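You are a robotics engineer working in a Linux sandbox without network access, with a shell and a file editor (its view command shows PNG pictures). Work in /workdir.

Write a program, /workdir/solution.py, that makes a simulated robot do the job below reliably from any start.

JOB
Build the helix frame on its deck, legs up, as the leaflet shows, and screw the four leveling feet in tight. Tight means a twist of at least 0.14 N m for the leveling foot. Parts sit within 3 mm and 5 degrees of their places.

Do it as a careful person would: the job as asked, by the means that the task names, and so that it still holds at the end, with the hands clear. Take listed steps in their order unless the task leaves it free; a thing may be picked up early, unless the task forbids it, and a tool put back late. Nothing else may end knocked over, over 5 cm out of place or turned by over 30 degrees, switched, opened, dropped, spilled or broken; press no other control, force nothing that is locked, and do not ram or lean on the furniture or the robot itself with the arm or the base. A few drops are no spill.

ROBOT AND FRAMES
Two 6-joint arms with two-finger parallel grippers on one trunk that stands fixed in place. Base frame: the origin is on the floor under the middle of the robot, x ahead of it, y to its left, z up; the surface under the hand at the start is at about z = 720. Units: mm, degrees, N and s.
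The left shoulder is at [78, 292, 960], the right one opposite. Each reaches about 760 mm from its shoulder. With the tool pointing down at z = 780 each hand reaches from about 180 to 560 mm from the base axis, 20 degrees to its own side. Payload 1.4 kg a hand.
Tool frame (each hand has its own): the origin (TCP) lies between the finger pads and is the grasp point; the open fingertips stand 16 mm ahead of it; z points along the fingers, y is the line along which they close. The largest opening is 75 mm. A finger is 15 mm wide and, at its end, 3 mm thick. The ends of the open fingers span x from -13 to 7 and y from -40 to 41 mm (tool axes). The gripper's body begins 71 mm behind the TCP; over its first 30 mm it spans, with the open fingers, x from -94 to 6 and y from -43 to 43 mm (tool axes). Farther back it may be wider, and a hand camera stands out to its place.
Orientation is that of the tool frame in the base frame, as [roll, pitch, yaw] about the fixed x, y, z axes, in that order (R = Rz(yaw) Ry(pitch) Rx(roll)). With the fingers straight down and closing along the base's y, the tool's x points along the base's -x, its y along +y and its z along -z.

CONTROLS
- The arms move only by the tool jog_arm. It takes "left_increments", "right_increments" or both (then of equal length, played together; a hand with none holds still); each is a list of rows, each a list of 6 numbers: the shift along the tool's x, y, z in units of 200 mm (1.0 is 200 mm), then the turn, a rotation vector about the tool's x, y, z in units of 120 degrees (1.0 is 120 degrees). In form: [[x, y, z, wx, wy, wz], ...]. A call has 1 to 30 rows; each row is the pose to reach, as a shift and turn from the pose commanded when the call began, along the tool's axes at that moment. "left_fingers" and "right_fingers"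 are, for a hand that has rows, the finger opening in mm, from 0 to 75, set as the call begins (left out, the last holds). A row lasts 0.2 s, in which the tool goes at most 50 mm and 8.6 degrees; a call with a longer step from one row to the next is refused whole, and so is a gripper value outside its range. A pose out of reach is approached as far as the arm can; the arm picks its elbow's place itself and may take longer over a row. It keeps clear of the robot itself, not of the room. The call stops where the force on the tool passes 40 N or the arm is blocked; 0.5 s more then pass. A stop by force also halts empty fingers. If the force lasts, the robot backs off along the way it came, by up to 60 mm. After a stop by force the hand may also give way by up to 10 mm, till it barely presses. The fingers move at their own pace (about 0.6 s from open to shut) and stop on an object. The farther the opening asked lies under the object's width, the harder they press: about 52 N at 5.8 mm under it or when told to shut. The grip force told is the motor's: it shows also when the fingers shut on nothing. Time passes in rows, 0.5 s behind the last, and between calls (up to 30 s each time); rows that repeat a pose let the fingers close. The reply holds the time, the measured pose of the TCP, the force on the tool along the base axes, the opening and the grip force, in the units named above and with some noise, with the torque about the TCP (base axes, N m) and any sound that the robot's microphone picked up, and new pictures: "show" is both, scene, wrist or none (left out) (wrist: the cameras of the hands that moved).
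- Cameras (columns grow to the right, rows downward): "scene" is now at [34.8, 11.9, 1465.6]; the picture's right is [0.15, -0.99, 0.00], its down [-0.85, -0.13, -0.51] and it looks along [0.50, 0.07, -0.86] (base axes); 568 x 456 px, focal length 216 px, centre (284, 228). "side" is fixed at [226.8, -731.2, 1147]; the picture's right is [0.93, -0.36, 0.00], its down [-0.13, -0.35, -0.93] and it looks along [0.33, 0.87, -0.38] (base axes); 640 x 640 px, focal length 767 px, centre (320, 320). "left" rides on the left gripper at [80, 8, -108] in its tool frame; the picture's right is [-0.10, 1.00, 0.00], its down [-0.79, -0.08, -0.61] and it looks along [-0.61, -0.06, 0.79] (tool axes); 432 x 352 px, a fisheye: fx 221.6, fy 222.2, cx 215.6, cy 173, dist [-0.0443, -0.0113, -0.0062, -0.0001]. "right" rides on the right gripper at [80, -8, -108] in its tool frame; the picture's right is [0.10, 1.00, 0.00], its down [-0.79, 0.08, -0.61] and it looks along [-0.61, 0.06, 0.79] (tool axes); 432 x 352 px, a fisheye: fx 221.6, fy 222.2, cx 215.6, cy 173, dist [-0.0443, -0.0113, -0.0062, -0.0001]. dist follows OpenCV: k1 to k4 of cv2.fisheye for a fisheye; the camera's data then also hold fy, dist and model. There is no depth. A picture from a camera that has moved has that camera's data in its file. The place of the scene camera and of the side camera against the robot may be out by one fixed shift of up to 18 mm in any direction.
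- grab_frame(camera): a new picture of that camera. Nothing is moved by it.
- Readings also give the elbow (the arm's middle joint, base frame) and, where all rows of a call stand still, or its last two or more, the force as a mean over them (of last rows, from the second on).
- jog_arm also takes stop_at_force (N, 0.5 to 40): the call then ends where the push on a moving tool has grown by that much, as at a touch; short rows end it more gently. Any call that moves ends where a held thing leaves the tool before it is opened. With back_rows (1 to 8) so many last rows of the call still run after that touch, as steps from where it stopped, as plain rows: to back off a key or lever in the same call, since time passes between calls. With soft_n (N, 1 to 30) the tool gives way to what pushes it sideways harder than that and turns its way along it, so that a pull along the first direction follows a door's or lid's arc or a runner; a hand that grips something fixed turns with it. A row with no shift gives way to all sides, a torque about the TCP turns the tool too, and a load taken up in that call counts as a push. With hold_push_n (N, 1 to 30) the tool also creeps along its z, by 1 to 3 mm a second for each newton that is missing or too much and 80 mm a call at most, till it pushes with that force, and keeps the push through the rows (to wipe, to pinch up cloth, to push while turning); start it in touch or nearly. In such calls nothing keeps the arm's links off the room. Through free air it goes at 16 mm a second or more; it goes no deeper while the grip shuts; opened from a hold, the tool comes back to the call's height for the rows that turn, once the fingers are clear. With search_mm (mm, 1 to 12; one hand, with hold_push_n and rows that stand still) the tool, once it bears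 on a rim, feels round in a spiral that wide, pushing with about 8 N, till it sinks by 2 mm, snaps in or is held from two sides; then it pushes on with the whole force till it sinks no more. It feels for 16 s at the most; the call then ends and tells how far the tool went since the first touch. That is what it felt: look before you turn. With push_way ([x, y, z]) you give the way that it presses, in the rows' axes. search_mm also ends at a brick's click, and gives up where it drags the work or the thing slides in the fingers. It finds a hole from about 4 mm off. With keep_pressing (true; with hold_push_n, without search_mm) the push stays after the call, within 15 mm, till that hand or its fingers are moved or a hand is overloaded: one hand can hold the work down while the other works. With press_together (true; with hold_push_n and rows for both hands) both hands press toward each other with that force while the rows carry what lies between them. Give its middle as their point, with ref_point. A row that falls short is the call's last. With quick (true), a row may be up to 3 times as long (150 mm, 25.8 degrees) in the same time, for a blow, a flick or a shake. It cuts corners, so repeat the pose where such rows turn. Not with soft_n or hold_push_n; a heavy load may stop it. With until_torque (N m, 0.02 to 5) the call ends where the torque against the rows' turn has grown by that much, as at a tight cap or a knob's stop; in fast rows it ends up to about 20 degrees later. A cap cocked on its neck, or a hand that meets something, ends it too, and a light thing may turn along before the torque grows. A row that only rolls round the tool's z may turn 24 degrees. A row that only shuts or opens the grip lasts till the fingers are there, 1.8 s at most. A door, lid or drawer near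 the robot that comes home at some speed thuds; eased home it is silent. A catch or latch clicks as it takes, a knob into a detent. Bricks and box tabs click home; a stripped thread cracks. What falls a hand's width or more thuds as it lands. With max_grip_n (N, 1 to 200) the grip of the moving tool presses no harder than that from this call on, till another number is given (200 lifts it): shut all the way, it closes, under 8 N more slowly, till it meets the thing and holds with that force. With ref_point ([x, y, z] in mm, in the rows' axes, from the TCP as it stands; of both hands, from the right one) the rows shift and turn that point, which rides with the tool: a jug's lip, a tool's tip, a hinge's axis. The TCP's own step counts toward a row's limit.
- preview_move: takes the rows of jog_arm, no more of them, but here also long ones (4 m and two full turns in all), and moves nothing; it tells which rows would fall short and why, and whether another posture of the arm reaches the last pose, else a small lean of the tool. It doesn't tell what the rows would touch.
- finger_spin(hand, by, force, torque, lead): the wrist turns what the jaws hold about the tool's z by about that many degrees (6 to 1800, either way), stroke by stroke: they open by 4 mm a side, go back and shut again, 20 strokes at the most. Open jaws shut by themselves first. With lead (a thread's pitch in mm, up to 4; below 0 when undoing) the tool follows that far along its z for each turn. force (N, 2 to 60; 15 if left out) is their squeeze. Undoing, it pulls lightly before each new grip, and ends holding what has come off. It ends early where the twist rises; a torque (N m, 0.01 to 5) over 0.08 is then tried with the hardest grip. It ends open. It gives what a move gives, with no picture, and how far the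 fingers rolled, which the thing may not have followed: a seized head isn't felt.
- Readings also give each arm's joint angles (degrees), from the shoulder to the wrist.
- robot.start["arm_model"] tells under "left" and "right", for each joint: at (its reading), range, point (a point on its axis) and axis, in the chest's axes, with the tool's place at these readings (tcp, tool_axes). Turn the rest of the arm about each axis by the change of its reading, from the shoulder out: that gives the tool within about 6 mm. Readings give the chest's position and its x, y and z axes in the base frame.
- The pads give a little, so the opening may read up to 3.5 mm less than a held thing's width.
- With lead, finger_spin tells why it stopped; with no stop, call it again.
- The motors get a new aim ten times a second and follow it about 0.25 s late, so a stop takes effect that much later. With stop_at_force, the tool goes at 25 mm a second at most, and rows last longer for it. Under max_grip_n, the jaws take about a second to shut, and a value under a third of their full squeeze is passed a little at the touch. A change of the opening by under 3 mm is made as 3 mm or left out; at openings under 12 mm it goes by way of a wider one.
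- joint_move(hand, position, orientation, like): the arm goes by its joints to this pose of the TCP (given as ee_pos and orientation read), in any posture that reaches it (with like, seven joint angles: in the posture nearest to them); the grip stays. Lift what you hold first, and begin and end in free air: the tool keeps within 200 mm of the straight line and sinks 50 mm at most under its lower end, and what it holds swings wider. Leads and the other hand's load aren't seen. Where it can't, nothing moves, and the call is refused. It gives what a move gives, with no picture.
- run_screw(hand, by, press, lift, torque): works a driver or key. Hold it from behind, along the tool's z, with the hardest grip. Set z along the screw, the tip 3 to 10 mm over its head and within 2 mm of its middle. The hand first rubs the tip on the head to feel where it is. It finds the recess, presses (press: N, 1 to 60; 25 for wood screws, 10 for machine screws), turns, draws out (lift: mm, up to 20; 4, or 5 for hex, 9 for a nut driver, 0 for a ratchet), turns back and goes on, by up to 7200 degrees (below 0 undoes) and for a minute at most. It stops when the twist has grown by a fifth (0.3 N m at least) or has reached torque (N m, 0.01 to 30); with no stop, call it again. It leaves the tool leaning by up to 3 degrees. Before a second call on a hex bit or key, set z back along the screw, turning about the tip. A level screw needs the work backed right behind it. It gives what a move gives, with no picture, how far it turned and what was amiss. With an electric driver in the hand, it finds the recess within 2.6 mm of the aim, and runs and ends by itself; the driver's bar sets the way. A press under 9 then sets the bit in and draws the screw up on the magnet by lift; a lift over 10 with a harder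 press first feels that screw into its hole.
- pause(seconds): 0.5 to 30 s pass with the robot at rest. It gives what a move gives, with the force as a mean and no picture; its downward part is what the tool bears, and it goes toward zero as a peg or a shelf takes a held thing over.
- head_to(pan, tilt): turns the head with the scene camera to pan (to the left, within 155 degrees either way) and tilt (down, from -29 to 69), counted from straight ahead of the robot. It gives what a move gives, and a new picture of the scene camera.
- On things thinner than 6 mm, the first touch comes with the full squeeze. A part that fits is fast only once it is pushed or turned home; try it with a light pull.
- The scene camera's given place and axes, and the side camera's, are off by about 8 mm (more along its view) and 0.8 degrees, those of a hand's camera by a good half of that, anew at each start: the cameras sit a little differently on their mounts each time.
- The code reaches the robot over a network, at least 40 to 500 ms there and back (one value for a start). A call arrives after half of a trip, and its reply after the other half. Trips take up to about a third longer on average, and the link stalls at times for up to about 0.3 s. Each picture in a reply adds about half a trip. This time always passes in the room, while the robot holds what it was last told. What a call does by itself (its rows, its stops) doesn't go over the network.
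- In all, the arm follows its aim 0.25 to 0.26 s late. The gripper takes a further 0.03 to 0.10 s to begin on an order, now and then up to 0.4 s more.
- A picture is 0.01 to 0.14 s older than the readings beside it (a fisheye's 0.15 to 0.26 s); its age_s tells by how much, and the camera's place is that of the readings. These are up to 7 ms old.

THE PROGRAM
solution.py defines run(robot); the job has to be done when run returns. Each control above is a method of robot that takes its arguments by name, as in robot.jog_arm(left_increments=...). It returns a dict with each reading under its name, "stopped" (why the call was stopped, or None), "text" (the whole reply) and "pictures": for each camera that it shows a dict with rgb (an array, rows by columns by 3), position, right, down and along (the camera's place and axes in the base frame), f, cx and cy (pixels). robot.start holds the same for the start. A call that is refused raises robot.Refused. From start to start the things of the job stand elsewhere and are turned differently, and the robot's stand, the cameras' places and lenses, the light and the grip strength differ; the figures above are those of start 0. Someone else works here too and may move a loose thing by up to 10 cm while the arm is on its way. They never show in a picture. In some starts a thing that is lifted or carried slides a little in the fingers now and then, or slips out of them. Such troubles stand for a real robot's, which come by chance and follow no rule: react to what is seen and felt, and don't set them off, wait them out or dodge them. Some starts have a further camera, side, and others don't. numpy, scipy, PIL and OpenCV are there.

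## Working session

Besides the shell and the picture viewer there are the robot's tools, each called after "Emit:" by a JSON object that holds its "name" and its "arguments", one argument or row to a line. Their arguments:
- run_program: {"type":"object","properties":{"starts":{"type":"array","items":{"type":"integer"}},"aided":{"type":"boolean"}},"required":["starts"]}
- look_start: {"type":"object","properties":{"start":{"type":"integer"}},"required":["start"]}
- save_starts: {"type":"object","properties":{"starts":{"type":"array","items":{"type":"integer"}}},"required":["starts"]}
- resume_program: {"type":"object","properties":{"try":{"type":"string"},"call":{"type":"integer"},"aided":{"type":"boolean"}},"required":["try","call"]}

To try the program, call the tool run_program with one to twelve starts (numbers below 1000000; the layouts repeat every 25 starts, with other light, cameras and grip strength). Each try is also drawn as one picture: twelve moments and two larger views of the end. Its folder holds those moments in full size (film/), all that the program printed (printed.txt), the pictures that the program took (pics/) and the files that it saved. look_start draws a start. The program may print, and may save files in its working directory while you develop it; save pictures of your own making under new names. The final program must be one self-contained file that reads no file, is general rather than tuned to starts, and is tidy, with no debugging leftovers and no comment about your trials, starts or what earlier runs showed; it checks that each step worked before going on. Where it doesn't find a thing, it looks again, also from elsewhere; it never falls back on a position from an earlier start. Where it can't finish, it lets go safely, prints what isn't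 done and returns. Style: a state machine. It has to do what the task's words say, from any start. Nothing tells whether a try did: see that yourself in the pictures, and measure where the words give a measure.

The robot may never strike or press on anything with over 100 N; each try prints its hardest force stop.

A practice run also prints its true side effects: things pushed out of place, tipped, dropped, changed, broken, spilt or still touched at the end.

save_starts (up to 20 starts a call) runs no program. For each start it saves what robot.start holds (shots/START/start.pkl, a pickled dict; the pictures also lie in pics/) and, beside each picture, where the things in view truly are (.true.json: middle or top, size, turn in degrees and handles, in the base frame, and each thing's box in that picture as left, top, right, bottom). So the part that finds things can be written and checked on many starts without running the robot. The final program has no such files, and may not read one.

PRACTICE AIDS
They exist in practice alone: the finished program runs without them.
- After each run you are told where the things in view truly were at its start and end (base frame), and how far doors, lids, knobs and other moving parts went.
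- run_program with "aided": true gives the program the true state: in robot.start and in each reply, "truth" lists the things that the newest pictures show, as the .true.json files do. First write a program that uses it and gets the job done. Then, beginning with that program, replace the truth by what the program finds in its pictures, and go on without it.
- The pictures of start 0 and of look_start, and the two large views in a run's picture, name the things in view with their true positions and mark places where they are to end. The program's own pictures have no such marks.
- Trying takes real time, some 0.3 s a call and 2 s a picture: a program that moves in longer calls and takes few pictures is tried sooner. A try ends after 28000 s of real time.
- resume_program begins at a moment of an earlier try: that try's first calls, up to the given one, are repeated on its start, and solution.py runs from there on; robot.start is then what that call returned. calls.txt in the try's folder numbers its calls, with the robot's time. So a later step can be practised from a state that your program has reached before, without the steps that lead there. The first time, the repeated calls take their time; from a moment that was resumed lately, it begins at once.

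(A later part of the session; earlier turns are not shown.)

Emit:
{"name": "run_program", "arguments": {
  "starts": [250,251,253,255,257,259,260,262,264,266,268,273],
  "aided": true
}}

```text
start 250: the program ran to its end; ended at 1275 s after 378 calls; force stops 0; side effects: none; picture: runs/028_start250/film.png
truly, at the start (base frame, mm): frame deck middle [503.0, 50.0, 740.0], turned -87.0 degrees; long joist middle [515.0, 355.0, 751.0], turned -5.0 degrees; cross joist middle [526.0, 481.0, 755.0], turned -5.0 degrees; long joist middle [512.0, 313.0, 751.0], turned -5.0 degrees; cross joist middle [523.0, 439.0, 755.0], turned -5.0 degrees; long joist middle [508.0, 272.0, 751.0], turned -5.0 degrees; cross joist middle [519.0, 397.0, 755.0], turned -5.0 degrees; frame leg middle [367.0, -299.0, 776.0], turned -92.0 degrees; frame leg middle [437.0, -302.0, 776.0], turned -92.0 degrees; frame leg middle [507.0, -305.0, 776.0], turned -92.0 degrees; frame leg middle [577.0, -308.0, 776.0], turned -92.0 degrees; leveling foot middle [383.0, -170.0, 739.0], turned 91.0 degrees; leveling foot middle [355.0, -238.0, 739.0], turned 121.0 degrees; leveling foot middle [571.0, -160.0, 739.0], turned -150.0 degrees; leveling foot middle [518.0, -258.0, 739.0], turned -131.0 degrees; joist rack middle [517.0, 376.0, 734.0], turned -95.0 degrees
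truly, at the end (base frame, mm): frame deck middle [371.0, 51.0, 740.0], turned -86.0 degrees; long joist middle [410.0, 179.0, 748.0], turned -98.0 degrees; cross joist middle [526.0, 481.0, 755.0], turned -5.0 degrees; long joist middle [431.0, 242.0, 744.0], turned 46.0 degrees; cross joist middle [523.0, 439.0, 755.0], turned -5.0 degrees; long joist middle [266.0, 45.0, 745.0], turned -86.0 degrees; cross joist middle [447.0, 238.0, 731.0], turned -5.0 degrees; frame leg middle [367.0, -299.0, 776.0], turned -92.0 degrees; frame leg middle [437.0, -302.0, 776.0], turned -92.0 degrees; frame leg middle [507.0, -305.0, 776.0], turned -92.0 degrees; frame leg middle [577.0, -308.0, 776.0], turned -92.0 degrees; leveling foot middle [383.0, -170.0, 739.0], turned 91.0 degrees; leveling foot middle [355.0, -238.0, 739.0], turned 121.0 degrees; leveling foot middle [571.0, -160.0, 739.0], turned -150.0 degrees; leveling foot middle [518.0, -258.0, 739.0], turned -131.0 degrees; leg rack middle [474.0, -254.0, 731.0], turned -92.0 degrees
not done: 3 x cross joist, 4 x leg, 4 x foot 13

start 251: the program ran to its end; ended at 2146 s after 718 calls; force stops 0; side effects: none; picture: runs/028_start251/film.png
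truly, at the start (base frame, mm): frame deck middle [538.0, -117.0, 740.0], turned -5.0 degrees; long joist middle [553.0, 219.0, 751.0], turned -7.0 degrees; cross joist middle [569.0, 344.0, 755.0], turned -7.0 degrees; long joist middle [547.0, 177.0, 751.0], turned -7.0 degrees; cross joist middle [563.0, 302.0, 755.0], turned -7.0 degrees; long joist middle [542.0, 136.0, 751.0], turned -7.0 degrees; cross joist middle [558.0, 261.0, 755.0], turned -7.0 degrees; frame leg middle [456.0, -454.0, 776.0], turned -89.0 degrees; frame leg middle [526.0, -453.0, 776.0], turned -89.0 degrees; frame leg middle [596.0, -451.0, 776.0], turned -89.0 degrees; frame leg middle [666.0, -450.0, 776.0], turned -89.0 degrees; leveling foot middle [565.0, -387.0, 739.0], turned 64.0 degrees; leveling foot middle [512.0, -272.0, 733.0], turned 136.0 degrees; leveling foot middle [585.0, -306.0, 739.0], turned -176.0 degrees; leveling foot middle [657.0, -409.0, 739.0], turned 84.0 degrees; joist rack middle [555.0, 240.0, 734.0], turned -97.0 degrees
truly, at the end (base frame, mm): frame deck middle [415.0, -99.0, 740.0], turned -6.0 degrees; long joist middle [426.0, 6.0, 745.0], turned -6.0 degrees; cross joist middle [549.0, -113.0, 749.0], turned -96.0 degrees; long joist middle [415.0, -99.0, 745.0], turned -6.0 degrees; cross joist middle [415.0, -99.0, 749.0], turned -96.0 degrees; long joist middle [404.0, -203.0, 745.0], turned -6.0 degrees; cross joist middle [280.0, -86.0, 749.0], turned -96.0 degrees; frame leg middle [288.0, -175.0, 779.0], turned -96.0 degrees; frame leg middle [306.0, 1.0, 779.0], turned 174.0 degrees; frame leg middle [523.0, -198.0, 779.0], turned -6.0 degrees; frame leg middle [541.0, -23.0, 779.0], turned -96.0 degrees; leveling foot middle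 [288.0, -175.0, 830.0], turned -168.0 degrees; leveling foot middle [306.0, 1.0, 830.0], turned -56.0 degrees; leveling foot middle [523.0, -198.0, 830.0], turned -169.0 degrees; leveling foot middle [541.0, -23.0, 830.0], turned 128.0 degrees; leg rack middle [560.0, -402.0, 731.0], turned -89.0 degrees
the frame is built and its feet are tight 3

start 253: the program ran to its end; ended at 1984 s after 681 calls; force stops 0; side effects: none; picture: runs/028_start253/film.png
truly, at the start (base frame, mm): frame deck middle [549.0, -114.0, 740.0], turned -92.0 degrees; long joist middle [562.0, 187.0, 751.0], turned 0.0 degrees; cross joist middle [562.0, 313.0, 755.0], turned 0.0 degrees; long joist middle [562.0, 145.0, 751.0], turned 0.0 degrees; cross joist middle [562.0, 271.0, 755.0], turned 0.0 degrees; long joist middle [562.0, 103.0, 751.0], turned 0.0 degrees; cross joist middle [562.0, 229.0, 755.0], turned 0.0 degrees; frame leg middle [412.0, -460.0, 776.0], turned -91.0 degrees; frame leg middle [482.0, -461.0, 776.0], turned -91.0 degrees; frame leg middle [552.0, -462.0, 776.0], turned -91.0 degrees; frame leg middle [622.0, -463.0, 776.0], turned -91.0 degrees; leveling foot middle [519.0, -412.0, 739.0], turned 90.0 degrees; leveling foot middle [428.0, -403.0, 739.0], turned -19.0 degrees; leveling foot middle [616.0, -323.0, 739.0], turned -128.0 degrees; leveling foot middle [602.0, -402.0, 739.0], turned -102.0 degrees; leg rack middle [518.0, -411.0, 731.0], turned -91.0 degrees
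truly, at the end (base frame, mm): frame deck middle [423.0, -118.0, 740.0], turned -94.0 degrees; long joist middle [318.0, -112.0, 745.0], turned -94.0 degrees; cross joist middle [413.0, -253.0, 749.0], turned -4.0 degrees; long joist middle [423.0, -118.0, 745.0], turned -94.0 degrees; cross joist middle [432.0, 17.0, 749.0], turned -4.0 degrees; long joist middle [527.0, -125.0, 745.0], turned -94.0 degrees; cross joist middle [423.0, -118.0, 749.0], turned -4.0 degrees; frame leg middle [503.0, -242.0, 779.0], turned 176.0 degrees; frame leg middle [327.0, -231.0, 779.0], turned 175.0 degrees; frame leg middle [343.0, 6.0, 779.0], turned -94.0 degrees; frame leg middle [518.0, -6.0, 779.0], turned -3.0 degrees; leveling foot middle [343.0, 6.0, 830.0], turned -131.0 degrees; leveling foot middle [327.0, -231.0, 830.0], turned -98.0 degrees; leveling foot middle [518.0, -6.0, 830.0], turned 151.0 degrees; leveling foot middle [503.0, -242.0, 830.0], turned -90.0 degrees; leg rack middle [518.0, -411.0, 731.0], turned -91.0 degrees
the frame is built and its feet are tight 2

start 255: the program ran to its end; ended at 2195 s after 800 calls; force stops 0; side effects: none; picture: runs/028_start255/film.png
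truly, at the start (base frame, mm): frame deck middle [546.0, 80.0, 740.0], turned -90.0 degrees; long joist middle [532.0, 372.0, 751.0], turned -2.0 degrees; cross joist middle [536.0, 498.0, 755.0], turned -2.0 degrees; long joist middle [531.0, 330.0, 751.0], turned -2.0 degrees; cross joist middle [535.0, 456.0, 755.0], turned -2.0 degrees; long joist middle [529.0, 288.0, 751.0], turned -2.0 degrees; cross joist middle [533.0, 414.0, 755.0], turned -2.0 degrees; frame leg middle [391.0, -337.0, 776.0], turned -83.0 degrees; frame leg middle [461.0, -328.0, 776.0], turned -83.0 degrees; frame leg middle [530.0, -319.0, 776.0], turned -83.0 degrees; frame leg middle [599.0, -310.0, 776.0], turned -83.0 degrees; leveling foot middle [589.0, -270.0, 739.0], turned -163.0 degrees; leveling foot middle [562.0, -156.0, 733.0], turned -147.0 degrees; leveling foot middle [453.0, -204.0, 737.0], turned -140.0 degrees; leveling foot middle [462.0, -271.0, 739.0], turned -84.0 degrees; joist rack middle [533.0, 393.0, 734.0], turned -92.0 degrees
truly, at the end (base frame, mm): frame deck middle [424.0, 70.0, 740.0], turned -90.0 degrees; long joist middle [319.0, 69.0, 745.0], turned -90.0 degrees; cross joist middle [424.0, -65.0, 749.0], turned 0.0 degrees; long joist middle [424.0, 70.0, 745.0], turned -90.0 degrees; cross joist middle [424.0, 205.0, 749.0], turned 0.0 degrees; long joist middle [529.0, 70.0, 745.0], turned -90.0 degrees; cross joist middle [424.0, 70.0, 749.0], turned 0.0 degrees; frame leg middle [513.0, -48.0, 779.0], turned -90.0 degrees; frame leg middle [336.0, -48.0, 779.0], turned -92.0 degrees; frame leg middle [512.0, 189.0, 779.0], turned -179.0 degrees; frame leg middle [336.0, 188.0, 779.0], turned 0.0 degrees; leveling foot middle [512.0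, 189.0, 830.0], turned 54.0 degrees; leveling foot middle [336.0, 188.0, 830.0], turned -109.0 degrees; leveling foot middle [513.0, -48.0, 830.0], turned 165.0 degrees; leveling foot middle [336.0, -48.0, 830.0], turned -67.0 degrees; leg rack middle [489.0, -274.0, 731.0], turned -83.0 degrees
the frame is built and its feet are tight 12

start 257: the program ran to its end; ended at 1638 s after 620 calls; force stops 0; side effects: none; picture: runs/028_start257/film.png
truly, at the start (base frame, mm): frame deck middle [519.0, -44.0, 740.0], turned -88.0 degrees; long joist middle [524.0, 269.0, 751.0], turned -1.0 degrees; cross joist middle [526.0, 395.0, 755.0], turned -1.0 degrees; long joist middle [523.0, 227.0, 751.0], turned -1.0 degrees; cross joist middle [525.0, 353.0, 755.0], turned -1.0 degrees; long joist middle [522.0, 185.0, 751.0], turned -1.0 degrees; cross joist middle [525.0, 311.0, 755.0], turned -1.0 degrees; frame leg middle [365.0, -405.0, 776.0], turned -90.0 degrees; frame leg middle [435.0, -405.0, 776.0], turned -90.0 degrees; frame leg middle [505.0, -405.0, 776.0], turned -90.0 degrees; frame leg middle [575.0, -405.0, 776.0], turned -90.0 degrees; leveling foot middle [433.0, -360.0, 739.0], turned 123.0 degrees; leveling foot middle [367.0, -282.0, 737.0], turned 177.0 degrees; leveling foot middle [495.0, -332.0, 739.0], turned -84.0 degrees; leveling foot middle [555.0, -273.0, 739.0], turned -56.0 degrees; joist rack middle [524.0, 290.0, 734.0], turned -91.0 degrees
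truly, at the end (base frame, mm): frame deck middle [374.0, -52.0, 740.0], turned -91.0 degrees; long joist middle [479.0, -53.0, 745.0], turned -90.0 degrees; cross joist middle [373.0, -187.0, 749.0], turned -1.0 degrees; long joist middle [374.0, -52.0, 745.0], turned -90.0 degrees; cross joist middle [374.0, -52.0, 749.0], turned -1.0 degrees; long joist middle [269.0, -51.0, 745.0], turned -90.0 degrees; cross joist middle [375.0, 83.0, 749.0], turned -1.0 degrees; frame leg middle [287.0, 67.0, 779.0], turned -91.0 degrees; frame leg middle [285.0, -169.0, 779.0], turned -91.0 degrees; frame leg middle [461.0, -171.0, 779.0], turned 177.0 degrees; frame leg middle [463.0, 65.0, 779.0], turned -91.0 degrees; leveling foot middle [285.0, -169.0, 830.0], turned 62.0 degrees; leveling foot middle [461.0, -171.0, 830.0], turned 162.0 degrees; leveling foot middle [287.0, 67.0, 830.0], turned -160.0 degrees; leveling foot middle [463.0, 65.0, 830.0], turned -102.0 degrees; leg rack middle [470.0, -355.0, 731.0], turned -90.0 degrees
the frame is built and its feet are tight 4

start 259: the program ran to its end; ended at 1971 s after 695 calls; force stops 0; side effects: none; picture: runs/028_start259/film.png
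truly, at the start (base frame, mm): frame deck middle [469.0, -111.0, 740.0], turned -175.0 degrees; long joist middle [417.0, 201.0, 751.0], turned -6.0 degrees; cross joist middle [430.0, 327.0, 755.0], turned -6.0 degrees; long joist middle [412.0, 160.0, 751.0], turned -6.0 degrees; cross joist middle [425.0, 285.0, 755.0], turned -6.0 degrees; long joist middle [408.0, 118.0, 751.0], turned -6.0 degrees; cross joist middle [421.0, 243.0, 755.0], turned -6.0 degrees; frame leg middle [310.0, -456.0, 776.0], turned -97.0 degrees; frame leg middle [380.0, -465.0, 776.0], turned -97.0 degrees; frame leg middle [449.0, -473.0, 776.0], turned -97.0 degrees; frame leg middle [519.0, -482.0, 776.0], turned -97.0 degrees; leveling foot middle [434.0, -424.0, 739.0], turned 5.0 degrees; leveling foot middle [343.0, -276.0, 733.0], turned -3.0 degrees; leveling foot middle [360.0, -405.0, 739.0], turned 159.0 degrees; leveling foot middle [530.0, -429.0, 739.0], turned 139.0 degrees; leg rack middle [421.0, -420.0, 731.0], turned -97.0 degrees
truly, at the end (base frame, mm): frame deck middle [375.0, -95.0, 740.0], turned -175.0 degrees; long joist middle [366.0, 10.0, 745.0], turned 5.0 degrees; cross joist middle [510.0, -84.0, 749.0], turned -85.0 degrees; long joist middle [375.0, -95.0, 745.0], turned 5.0 degrees; cross joist middle [375.0, -95.0, 749.0], turned -85.0 degrees; long joist middle [384.0, -200.0, 745.0], turned 5.0 degrees; cross joist middle [240.0, -106.0, 749.0], turned -85.0 degrees; frame leg middle [264.0, -192.0, 779.0], turned -86.0 degrees; frame leg middle [250.0, -17.0, 779.0], turned -86.0 degrees; frame leg middle [500.0, -173.0, 779.0], turned -178.0 degrees; frame leg middle [485.0, 3.0, 779.0], turned 5.0 degrees; leveling foot middle [250.0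, -17.0, 830.0], turned 99.0 degrees; leveling foot middle [485.0, 3.0, 830.0], turned -45.0 degrees; leveling foot middle [264.0, -192.0, 830.0], turned 80.0 degrees; leveling foot middle [500.0, -173.0, 830.0], turned -100.0 degrees; leg rack middle [420.0, -420.0, 731.0], turned -97.0 degrees
the frame is built and its feet are tight 2

start 260: the program ran to its end; ended at 2280 s after 765 calls; force stops 0; side effects: none; picture: runs/028_start260/film.png
truly, at the start (base frame, mm): frame deck middle [408.0, -117.0, 740.0], turned 8.0 degrees; long joist middle [410.0, 195.0, 751.0], turned -2.0 degrees; cross joist middle [415.0, 321.0, 755.0], turned -2.0 degrees; long joist middle [408.0, 153.0, 751.0], turned -2.0 degrees; cross joist middle [413.0, 279.0, 755.0], turned -2.0 degrees; long joist middle [407.0, 111.0, 751.0], turned -2.0 degrees; cross joist middle [412.0, 237.0, 755.0], turned -2.0 degrees; frame leg middle [262.0, -451.0, 776.0], turned -94.0 degrees; frame leg middle [332.0, -455.0, 776.0], turned -94.0 degrees; frame leg middle [402.0, -460.0, 776.0], turned -94.0 degrees; frame leg middle [472.0, -465.0, 776.0], turned -94.0 degrees; leveling foot middle [276.0, -321.0, 739.0], turned 100.0 degrees; leveling foot middle [358.0, -293.0, 735.0], turned 23.0 degrees; leveling foot middle [427.0, -396.0, 739.0], turned -51.0 degrees; leveling foot middle [483.0, -389.0, 737.0], turned 48.0 degrees; leg rack middle [371.0, -408.0, 731.0], turned -94.0 degrees
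truly, at the end (base frame, mm): frame deck middle [383.0, -116.0, 740.0], turned 8.0 degrees; long joist middle [368.0, -12.0, 745.0], turned 8.0 degrees; cross joist middle [517.0, -96.0, 749.0], turned -82.0 degrees; long joist middle [383.0, -116.0, 745.0], turned 8.0 degrees; cross joist middle [383.0, -116.0, 749.0], turned -82.0 degrees; long joist middle [398.0, -220.0, 745.0], turned 8.0 degrees; cross joist middle [249.0, -136.0, 749.0], turned -82.0 degrees; frame leg middle [279.0, -220.0, 779.0], turned -84.0 degrees; frame leg middle [254.0, -46.0, 779.0], turned -82.0 degrees; frame leg middle [513.0, -186.0, 779.0], turned -172.0 degrees; frame leg middle [488.0, -11.0, 779.0], turned 8.0 degrees; leveling foot middle [513.0, -186.0, 830.0], turned 112.0 degrees; leveling foot middle [254.0, -46.0, 830.0], turned 141.0 degrees; leveling foot middle [279.0, -220.0, 830.0], turned 92.0 degrees; leveling foot middle [488.0, -11.0, 830.0], turned -166.0 degrees; leg rack middle [370.0, -408.0, 731.0], turned -94.0 degrees
the frame is built and its feet are tight 7

start 262: the program ran to its end; ended at 1618 s after 616 calls; force stops 0; side effects: none; picture: runs/028_start262/film.png
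truly, at the start (base frame, mm): frame deck middle [490.0, 0.0, 740.0], turned -90.0 degrees; long joist middle [490.0, 320.0, 751.0], turned -10.0 degrees; cross joist middle [512.0, 445.0, 755.0], turned -10.0 degrees; long joist middle [483.0, 279.0, 751.0], turned -10.0 degrees; cross joist middle [505.0, 403.0, 755.0], turned -10.0 degrees; long joist middle [475.0, 238.0, 751.0], turned -10.0 degrees; cross joist middle [497.0, 362.0, 755.0], turned -10.0 degrees; frame leg middle [393.0, -366.0, 776.0], turned -83.0 degrees; frame leg middle [462.0, -357.0, 776.0], turned -83.0 degrees; frame leg middle [532.0, -348.0, 776.0], turned -83.0 degrees; frame leg middle [601.0, -340.0, 776.0], turned -83.0 degrees; leveling foot middle [380.0, -266.0, 743.0], turned -83.0 degrees; leveling foot middle [433.0, -293.0, 739.0], turned -149.0 degrees; leveling foot middle [552.0, -293.0, 739.0], turned -161.0 degrees; leveling foot middle [468.0, -198.0, 733.0], turned 12.0 degrees; leg rack middle [491.0, -303.0, 731.0], turned -83.0 degrees
truly, at the end (base frame, mm): frame deck middle [370.0, 1.0, 740.0], turned -92.0 degrees; long joist middle [475.0, -2.0, 745.0], turned -92.0 degrees; cross joist middle [366.0, -134.0, 749.0], turned -2.0 degrees; long joist middle [370.0, 1.0, 745.0], turned -92.0 degrees; cross joist middle [370.0, 1.0, 749.0], turned -2.0 degrees; long joist middle [265.0, 4.0, 745.0], turned -92.0 degrees; cross joist middle [374.0, 136.0, 749.0], turned -2.0 degrees; frame leg middle [462.0, 117.0, 779.0], turned -2.0 degrees; frame leg middle [278.0, -114.0, 779.0], turned -92.0 degrees; frame leg middle [454.0, -120.0, 779.0], turned 176.0 degrees; frame leg middle [286.0, 122.0, 779.0], turned -2.0 degrees; leveling foot middle [462.0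, 117.0, 830.0], turned 78.0 degrees; leveling foot middle [286.0, 122.0, 830.0], turned -113.0 degrees; leveling foot middle [278.0, -114.0, 830.0], turned 100.0 degrees; leveling foot middle [454.0, -120.0, 830.0], turned 17.0 degrees; joist rack middle [494.0, 342.0, 734.0], turned -100.0 degrees
the frame is built and its feet are tight 2

start 264: the program ran to its end; ended at 1816 s after 625 calls; force stops 0; side effects: none; picture: runs/028_start264/film.png
truly, at the start (base frame, mm): frame deck middle [499.0, 12.0, 740.0], turned -92.0 degrees; long joist middle [468.0, 302.0, 751.0], turned 0.0 degrees; cross joist middle [467.0, 428.0, 755.0], turned 0.0 degrees; long joist middle [468.0, 260.0, 751.0], turned 0.0 degrees; cross joist middle [467.0, 386.0, 755.0], turned 0.0 degrees; long joist middle [468.0, 218.0, 751.0], turned 0.0 degrees; cross joist middle [467.0, 344.0, 755.0], turned 0.0 degrees; frame leg middle [341.0, -371.0, 776.0], turned -82.0 degrees; frame leg middle [411.0, -361.0, 776.0], turned -82.0 degrees; frame leg middle [480.0, -351.0, 776.0], turned -82.0 degrees; frame leg middle [549.0, -341.0, 776.0], turned -82.0 degrees; leveling foot middle [362.0, -313.0, 741.0], turned -170.0 degrees; leveling foot middle [449.0, -206.0, 739.0], turned 116.0 degrees; leveling foot middle [375.0, -223.0, 739.0], turned 36.0 degrees; leveling foot middle [498.0, -295.0, 739.0], turned 17.0 degrees; leg rack middle [438.0, -307.0, 731.0], turned -82.0 degrees
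truly, at the end (base frame, mm): frame deck middle [382.0, 14.0, 740.0], turned -92.0 degrees; long joist middle [277.0, 17.0, 745.0], turned -92.0 degrees; cross joist middle [377.0, -122.0, 749.0], turned -2.0 degrees; long joist middle [382.0, 13.0, 745.0], turned -92.0 degrees; cross joist middle [386.0, 148.0, 749.0], turned -2.0 degrees; long joist middle [487.0, 10.0, 745.0], turned -92.0 degrees; cross joist middle [382.0, 13.0, 749.0], turned -2.0 degrees; frame leg middle [466.0, -107.0, 779.0], turned -92.0 degrees; frame leg middle [473.0, 129.0, 779.0], turned 88.0 degrees; frame leg middle [290.0, -102.0, 779.0], turned -95.0 degrees; frame leg middle [298.0, 135.0, 779.0], turned -92.0 degrees; leveling foot middle [473.0, 129.0, 830.0], turned -16.0 degrees; leveling foot middle [298.0, 135.0, 830.0], turned 165.0 degrees; leveling foot middle [290.0, -102.0, 830.0], turned 52.0 degrees; leveling foot middle [466.0, -107.0, 830.0], turned -159.0 degrees; leg rack middle [438.0, -307.0, 731.0], turned -82.0 degrees
the frame is built and its feet are tight 3

start 266: the program ran to its end; ended at 2456 s after 876 calls; force stops 0; side effects: none; picture: runs/028_start266/film.png
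truly, at the start (base frame, mm): frame deck middle [480.0, -8.0, 740.0], turned -91.0 degrees; long joist middle [460.0, 299.0, 751.0], turned -5.0 degrees; cross joist middle [470.0, 424.0, 755.0], turned -5.0 degrees; long joist middle [456.0, 257.0, 751.0], turned -5.0 degrees; cross joist middle [467.0, 383.0, 755.0], turned -5.0 degrees; long joist middle [453.0, 215.0, 751.0], turned -5.0 degrees; cross joist middle [463.0, 341.0, 755.0], turned -5.0 degrees; frame leg middle [324.0, -348.0, 776.0], turned -95.0 degrees; frame leg middle [394.0, -354.0, 776.0], turned -95.0 degrees; frame leg middle [463.0, -360.0, 776.0], turned -95.0 degrees; frame leg middle [533.0, -366.0, 776.0], turned -95.0 degrees; leveling foot middle [471.0, -297.0, 741.0], turned -175.0 degrees; leveling foot middle [415.0, -227.0, 739.0], turned 83.0 degrees; leveling foot middle [491.0, -186.0, 735.0], turned -147.0 degrees; leveling foot middle [409.0, -300.0, 739.0], turned -40.0 degrees; joist rack middle [461.0, 320.0, 734.0], turned -95.0 degrees
truly, at the end (base frame, mm): frame deck middle [385.0, 12.0, 740.0], turned -92.0 degrees; long joist middle [280.0, 15.0, 745.0], turned -92.0 degrees; cross joist middle [390.0, 147.0, 749.0], turned -2.0 degrees; long joist middle [385.0, 11.0, 745.0], turned -92.0 degrees; cross joist middle [385.0, 12.0, 749.0], turned -2.0 degrees; long joist middle [490.0, 8.0, 745.0], turned -92.0 degrees; cross joist middle [380.0, -124.0, 749.0], turned -2.0 degrees; frame leg middle [470.0, -109.0, 779.0], turned 88.0 degrees; frame leg middle [477.0, 127.0, 779.0], turned -2.0 degrees; frame leg middle [293.0, -103.0, 779.0], turned -93.0 degrees; frame leg middle [301.0, 133.0, 779.0], turned -2.0 degrees; leveling foot middle [470.0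, -109.0, 830.0], turned 175.0 degrees; leveling foot middle [301.0, 133.0, 830.0], turned 25.0 degrees; leveling foot middle [477.0, 127.0, 830.0], turned -125.0 degrees; leveling foot middle [293.0, -103.0, 830.0], turned -84.0 degrees; leg rack middle [433.0, -307.0, 731.0], turned -95.0 degrees
the frame is built and its feet are tight 11

start 268: the program ran to its end; ended at 1695 s after 571 calls; force stops 0; side effects: none; picture: runs/028_start268/film.png
truly, at the start (base frame, mm): frame deck middle [390.0, 50.0, 740.0], turned -90.0 degrees; long joist middle [371.0, 359.0, 751.0], turned -5.0 degrees; cross joist middle [382.0, 485.0, 755.0], turned -5.0 degrees; long joist middle [368.0, 318.0, 751.0], turned -5.0 degrees; cross joist middle [378.0, 443.0, 755.0], turned -5.0 degrees; long joist middle [364.0, 276.0, 751.0], turned -5.0 degrees; cross joist middle [375.0, 401.0, 755.0], turned -5.0 degrees; frame leg middle [279.0, -315.0, 776.0], turned -87.0 degrees; frame leg middle [349.0, -312.0, 776.0], turned -87.0 degrees; frame leg middle [419.0, -308.0, 776.0], turned -87.0 degrees; frame leg middle [488.0, -305.0, 776.0], turned -87.0 degrees; leveling foot middle [275.0, -245.0, 739.0], turned -72.0 degrees; leveling foot middle [408.0, -155.0, 733.0], turned 29.0 degrees; leveling foot middle [363.0, -265.0, 739.0], turned -28.0 degrees; leveling foot middle [479.0, -178.0, 739.0], turned 138.0 degrees; joist rack middle [373.0, 380.0, 734.0], turned -95.0 degrees
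truly, at the end (base frame, mm): frame deck middle [349.0, 52.0, 740.0], turned -90.0 degrees; long joist middle [454.0, 52.0, 745.0], turned -90.0 degrees; cross joist middle [349.0, -84.0, 749.0], turned 0.0 degrees; long joist middle [349.0, 51.0, 745.0], turned -90.0 degrees; cross joist middle [349.0, 52.0, 749.0], turned 0.0 degrees; long joist middle [244.0, 51.0, 745.0], turned -90.0 degrees; cross joist middle [349.0, 187.0, 749.0], turned 0.0 degrees; frame leg middle [261.0, 170.0, 779.0], turned 90.0 degrees; frame leg middle [261.0, -67.0, 779.0], turned -93.0 degrees; frame leg middle [437.0, -66.0, 779.0], turned -90.0 degrees; frame leg middle [438.0, 170.0, 779.0], turned 90.0 degrees; leveling foot middle [261.0, 170.0, 830.0], turned -30.0 degrees; leveling foot middle [438.0, 170.0, 830.0], turned -18.0 degrees; leveling foot middle [261.0, -67.0, 830.0], turned -109.0 degrees; leveling foot middle [437.0, -66.0, 830.0], turned -164.0 degrees; joist rack middle [373.0, 380.0, 734.0], turned -95.0 degrees
the frame is built and its feet are tight 2

start 273: the program ran to its end; ended at 1806 s after 659 calls; force stops 0; side effects: none; picture: runs/028_start273/film.png
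truly, at the start (base frame, mm): frame deck middle [461.0, 52.0, 740.0], turned -89.0 degrees; long joist middle [448.0, 370.0, 751.0], turned 7.0 degrees; cross joist middle [433.0, 496.0, 755.0], turned 7.0 degrees; long joist middle [453.0, 329.0, 751.0], turned 7.0 degrees; cross joist middle [438.0, 454.0, 755.0], turned 7.0 degrees; long joist middle [458.0, 287.0, 751.0], turned 7.0 degrees; cross joist middle [443.0, 412.0, 755.0], turned 7.0 degrees; frame leg middle [315.0, -305.0, 776.0], turned -90.0 degrees; frame leg middle [385.0, -305.0, 776.0], turned -90.0 degrees; frame leg middle [455.0, -305.0, 776.0], turned -90.0 degrees; frame leg middle [525.0, -305.0, 776.0], turned -90.0 degrees; leveling foot middle [325.0, -176.0, 739.0], turned -112.0 degrees; leveling foot middle [478.0, -229.0, 737.0], turned 16.0 degrees; leveling foot middle [457.0, -127.0, 736.0], turned 84.0 degrees; leveling foot middle [550.0, -180.0, 737.0], turned -108.0 degrees; leg rack middle [420.0, -255.0, 731.0], turned -90.0 degrees
truly, at the end (base frame, mm): frame deck middle [359.0, 80.0, 740.0], turned -90.0 degrees; long joist middle [464.0, 80.0, 745.0], turned -89.0 degrees; cross joist middle [361.0, -56.0, 749.0], turned 0.0 degrees; long joist middle [359.0, 80.0, 745.0], turned -90.0 degrees; cross joist middle [359.0, 80.0, 749.0], turned 0.0 degrees; long joist middle [254.0, 79.0, 745.0], turned -90.0 degrees; cross joist middle [358.0, 215.0, 749.0], turned 0.0 degrees; frame leg middle [272.0, -39.0, 779.0], turned -91.0 degrees; frame leg middle [446.0, 199.0, 779.0], turned 1.0 degrees; frame leg middle [448.0, -37.0, 779.0], turned -90.0 degrees; frame leg middle [270.0, 198.0, 779.0], turned 0.0 degrees; leveling foot middle [272.0, -39.0, 830.0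], turned 171.0 degrees; leveling foot middle [448.0, -37.0, 830.0], turned -125.0 degrees; leveling foot middle [270.0, 198.0, 830.0], turned 39.0 degrees; leveling foot middle [446.0, 199.0, 830.0], turned 120.0 degrees; leg rack middle [420.0, -255.0, 731.0], turned -90.0 degrees
the frame is built and its feet are tight 2
```

```bash
cd /workdir/runs; for d in 028_*; do echo "## $d"; grep -E "PRINT|DROP|EXC" $d/log.txt | grep -v "in place" | cut -c1-130 | sed 's/PRINT //' | head -32; done
```

```text
## 028_start250
75 the fingers missed the long joist
105 DROP injected cross joist [0.0 0.0 1.0 457.1 252.8 879.7] 5 13
107 the cross joist has slipped out of the fingers
135 the cross joist lies otherwise in the fingers than thought
143 the other hand doesn't see the cross joist where it should be
149 the other hand doesn't see the cross joist where it should be
155 the other hand doesn't see the cross joist where it should be
168 the cross joist is not where it was
251 the cross joist didn't go home
274 the cross joist didn't go home
298 the cross joist didn't go home
322 the cross joist didn't go home
346 the cross joist didn't go home
356 the cross joist is not where it was
378 not done: 3 x cross joist, 4 x leg, 4 x foot
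## 028_start251
42 the long joist lies otherwise in the fingers than thought
197 DROP injected leg [-0.0 0.0 1.0 301.3 8.4 928.7] 19 23
199 the leg has slipped out of the fingers
537 DROP injected foot [-0.0 0.1 1.0 488.4 -261.9 814.9] 3 13
539 the foot has slipped out of the fingers
718 the frame is built and its feet are tight
## 028_start253
99 DROP injected cross joist [0.0 0.0 1.0 415.4 -52.5 874.5] 13 16
101 the cross joist has slipped out of the fingers
373 DROP injected foot [0.0 -0.0 1.0 573.7 -284.5 879.1] 5 13
375 the foot has slipped out of the fingers
681 the frame is built and its feet are tight
## 028_start255
7 the left hand doesn't see the deck where the head does
22 the deck is not where it was
66 the long joist lies otherwise in the fingers than thought
141 the cross joist lies otherwise in the fingers than thought
218 DROP injected leg [-0.0 0.0 1.0 484.8 -56.7 972.8] 14 20
220 the leg has slipped out of the fingers
249 the other hand doesn't see the leg where it should be
257 the other hand doesn't see the leg where it should be
265 the other hand doesn't see the leg where it should be
273 the other hand doesn't see the leg where it should be
292 the leg lies otherwise in the fingers than thought
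400 the foot didn't go home
689 DROP injected foot [0.0 -0.0 1.0 345.2 -70.7 863.2] 7 11
691 the foot has slipped out of the fingers
800 the frame is built and its feet are tight
## 028_start257
47 DROP injected long joist [-0.0 0.0 1.0 526.2 180.7 797.6] 3 14
54 the long joist lies otherwise in the fingers than thought
116 the cross joist lies otherwise in the fingers than thought
243 the foot is not where it was
407 DROP injected foot [0.0 0.0 1.0 559.4 -277.8 763.5] 3 10
409 the foot has slipped out of the fingers
620 the frame is built and its feet are tight
## 028_start259
217 DROP injected leg [-0.0 -0.0 1.0 456.7 -472.2 884.1] 9 12
219 the leg has slipped out of the fingers
589 DROP injected foot [0.0 -0.0 1.0 505.2 -175.6 877.1] 25 27
591 the foot has slipped out of the fingers
695 the frame is built and its feet are tight
## 028_start260
198 DROP injected leg [0.0 -0.0 1.0 366.8 -338.6 966.7] 5 19
200 the leg has slipped out of the fingers
373 DROP injected foot [-0.0 0.0 1.0 282.7 -220.4 883.1] 11 14
375 the foot has slipped out of the fingers
585 no foot can be taken
594 no foot can be taken
608 the fingers missed the foot
613 the foot is not where it was
678 the foot didn't go home
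765 the frame is built and its feet are tight
## 028_start262
194 DROP injected leg [0.0 -0.0 1.0 422.7 -238.2 888.7] 2 10
196 the leg has slipped out of the fingers
270 DROP injected foot [-0.0 -0.0 1.0 483.3 35.7 899.2] 13 20
272 the foot has slipped out of the fingers
616 the frame is built and its feet are tight
## 028_start264
176 DROP injected leg [0.0 0.0 1.0 551.9 -340.9 877.1] 8 12
178 the leg has slipped out of the fingers
234 the leg lies otherwise in the fingers than thought
530 DROP injected foot [0.0 -0.0 1.0 367.7 -212.3 876.8] 4 16
532 the foot has slipped out of the fingers
625 the frame is built and its feet are tight
## 028_start266
119 the cross joist lies otherwise in the fingers than thought
147 the cross joist didn't go home
176 the cross joist didn't go home
204 the cross joist didn't go home
232 the cross joist didn't go home
236 the cross joist lies otherwise in the fingers than thought
325 DROP injected leg [-0.0 -0.0 1.0 458.4 -194.8 902.4] 4 9
327 the leg has slipped out of the fingers
381 the leg is not where it was
413 the leg lies otherwise in the fingers than thought
445 the leg is not where it was
522 DROP injected foot [-0.1 1.0 -0.1 514.6 -180.9 756.6] 3 10
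524 the foot has slipped out of the fingers
876 the frame is built and its feet are tight
## 028_start268
100 DROP injected cross joist [0.0 0.0 1.0 350.2 192.3 871.9] 8 12
102 the cross joist has slipped out of the fingers
411 DROP injected foot [0.0 -0.0 1.0 412.1 -146.3 742.8] 2 10
418 the foot lies otherwise in the fingers than thought
571 the frame is built and its feet are tight
## 028_start273
151 DROP injected leg [-0.0 -0.0 1.0 375.8 -121.5 892.7] 6 15
153 the leg has slipped out of the fingers
381 DROP injected foot [-0.0 0.2 1.0 477.1 117.7 836.7] 7 12
383 the foot has slipped out of the fingers
659 the frame is built and its feet are tight
```

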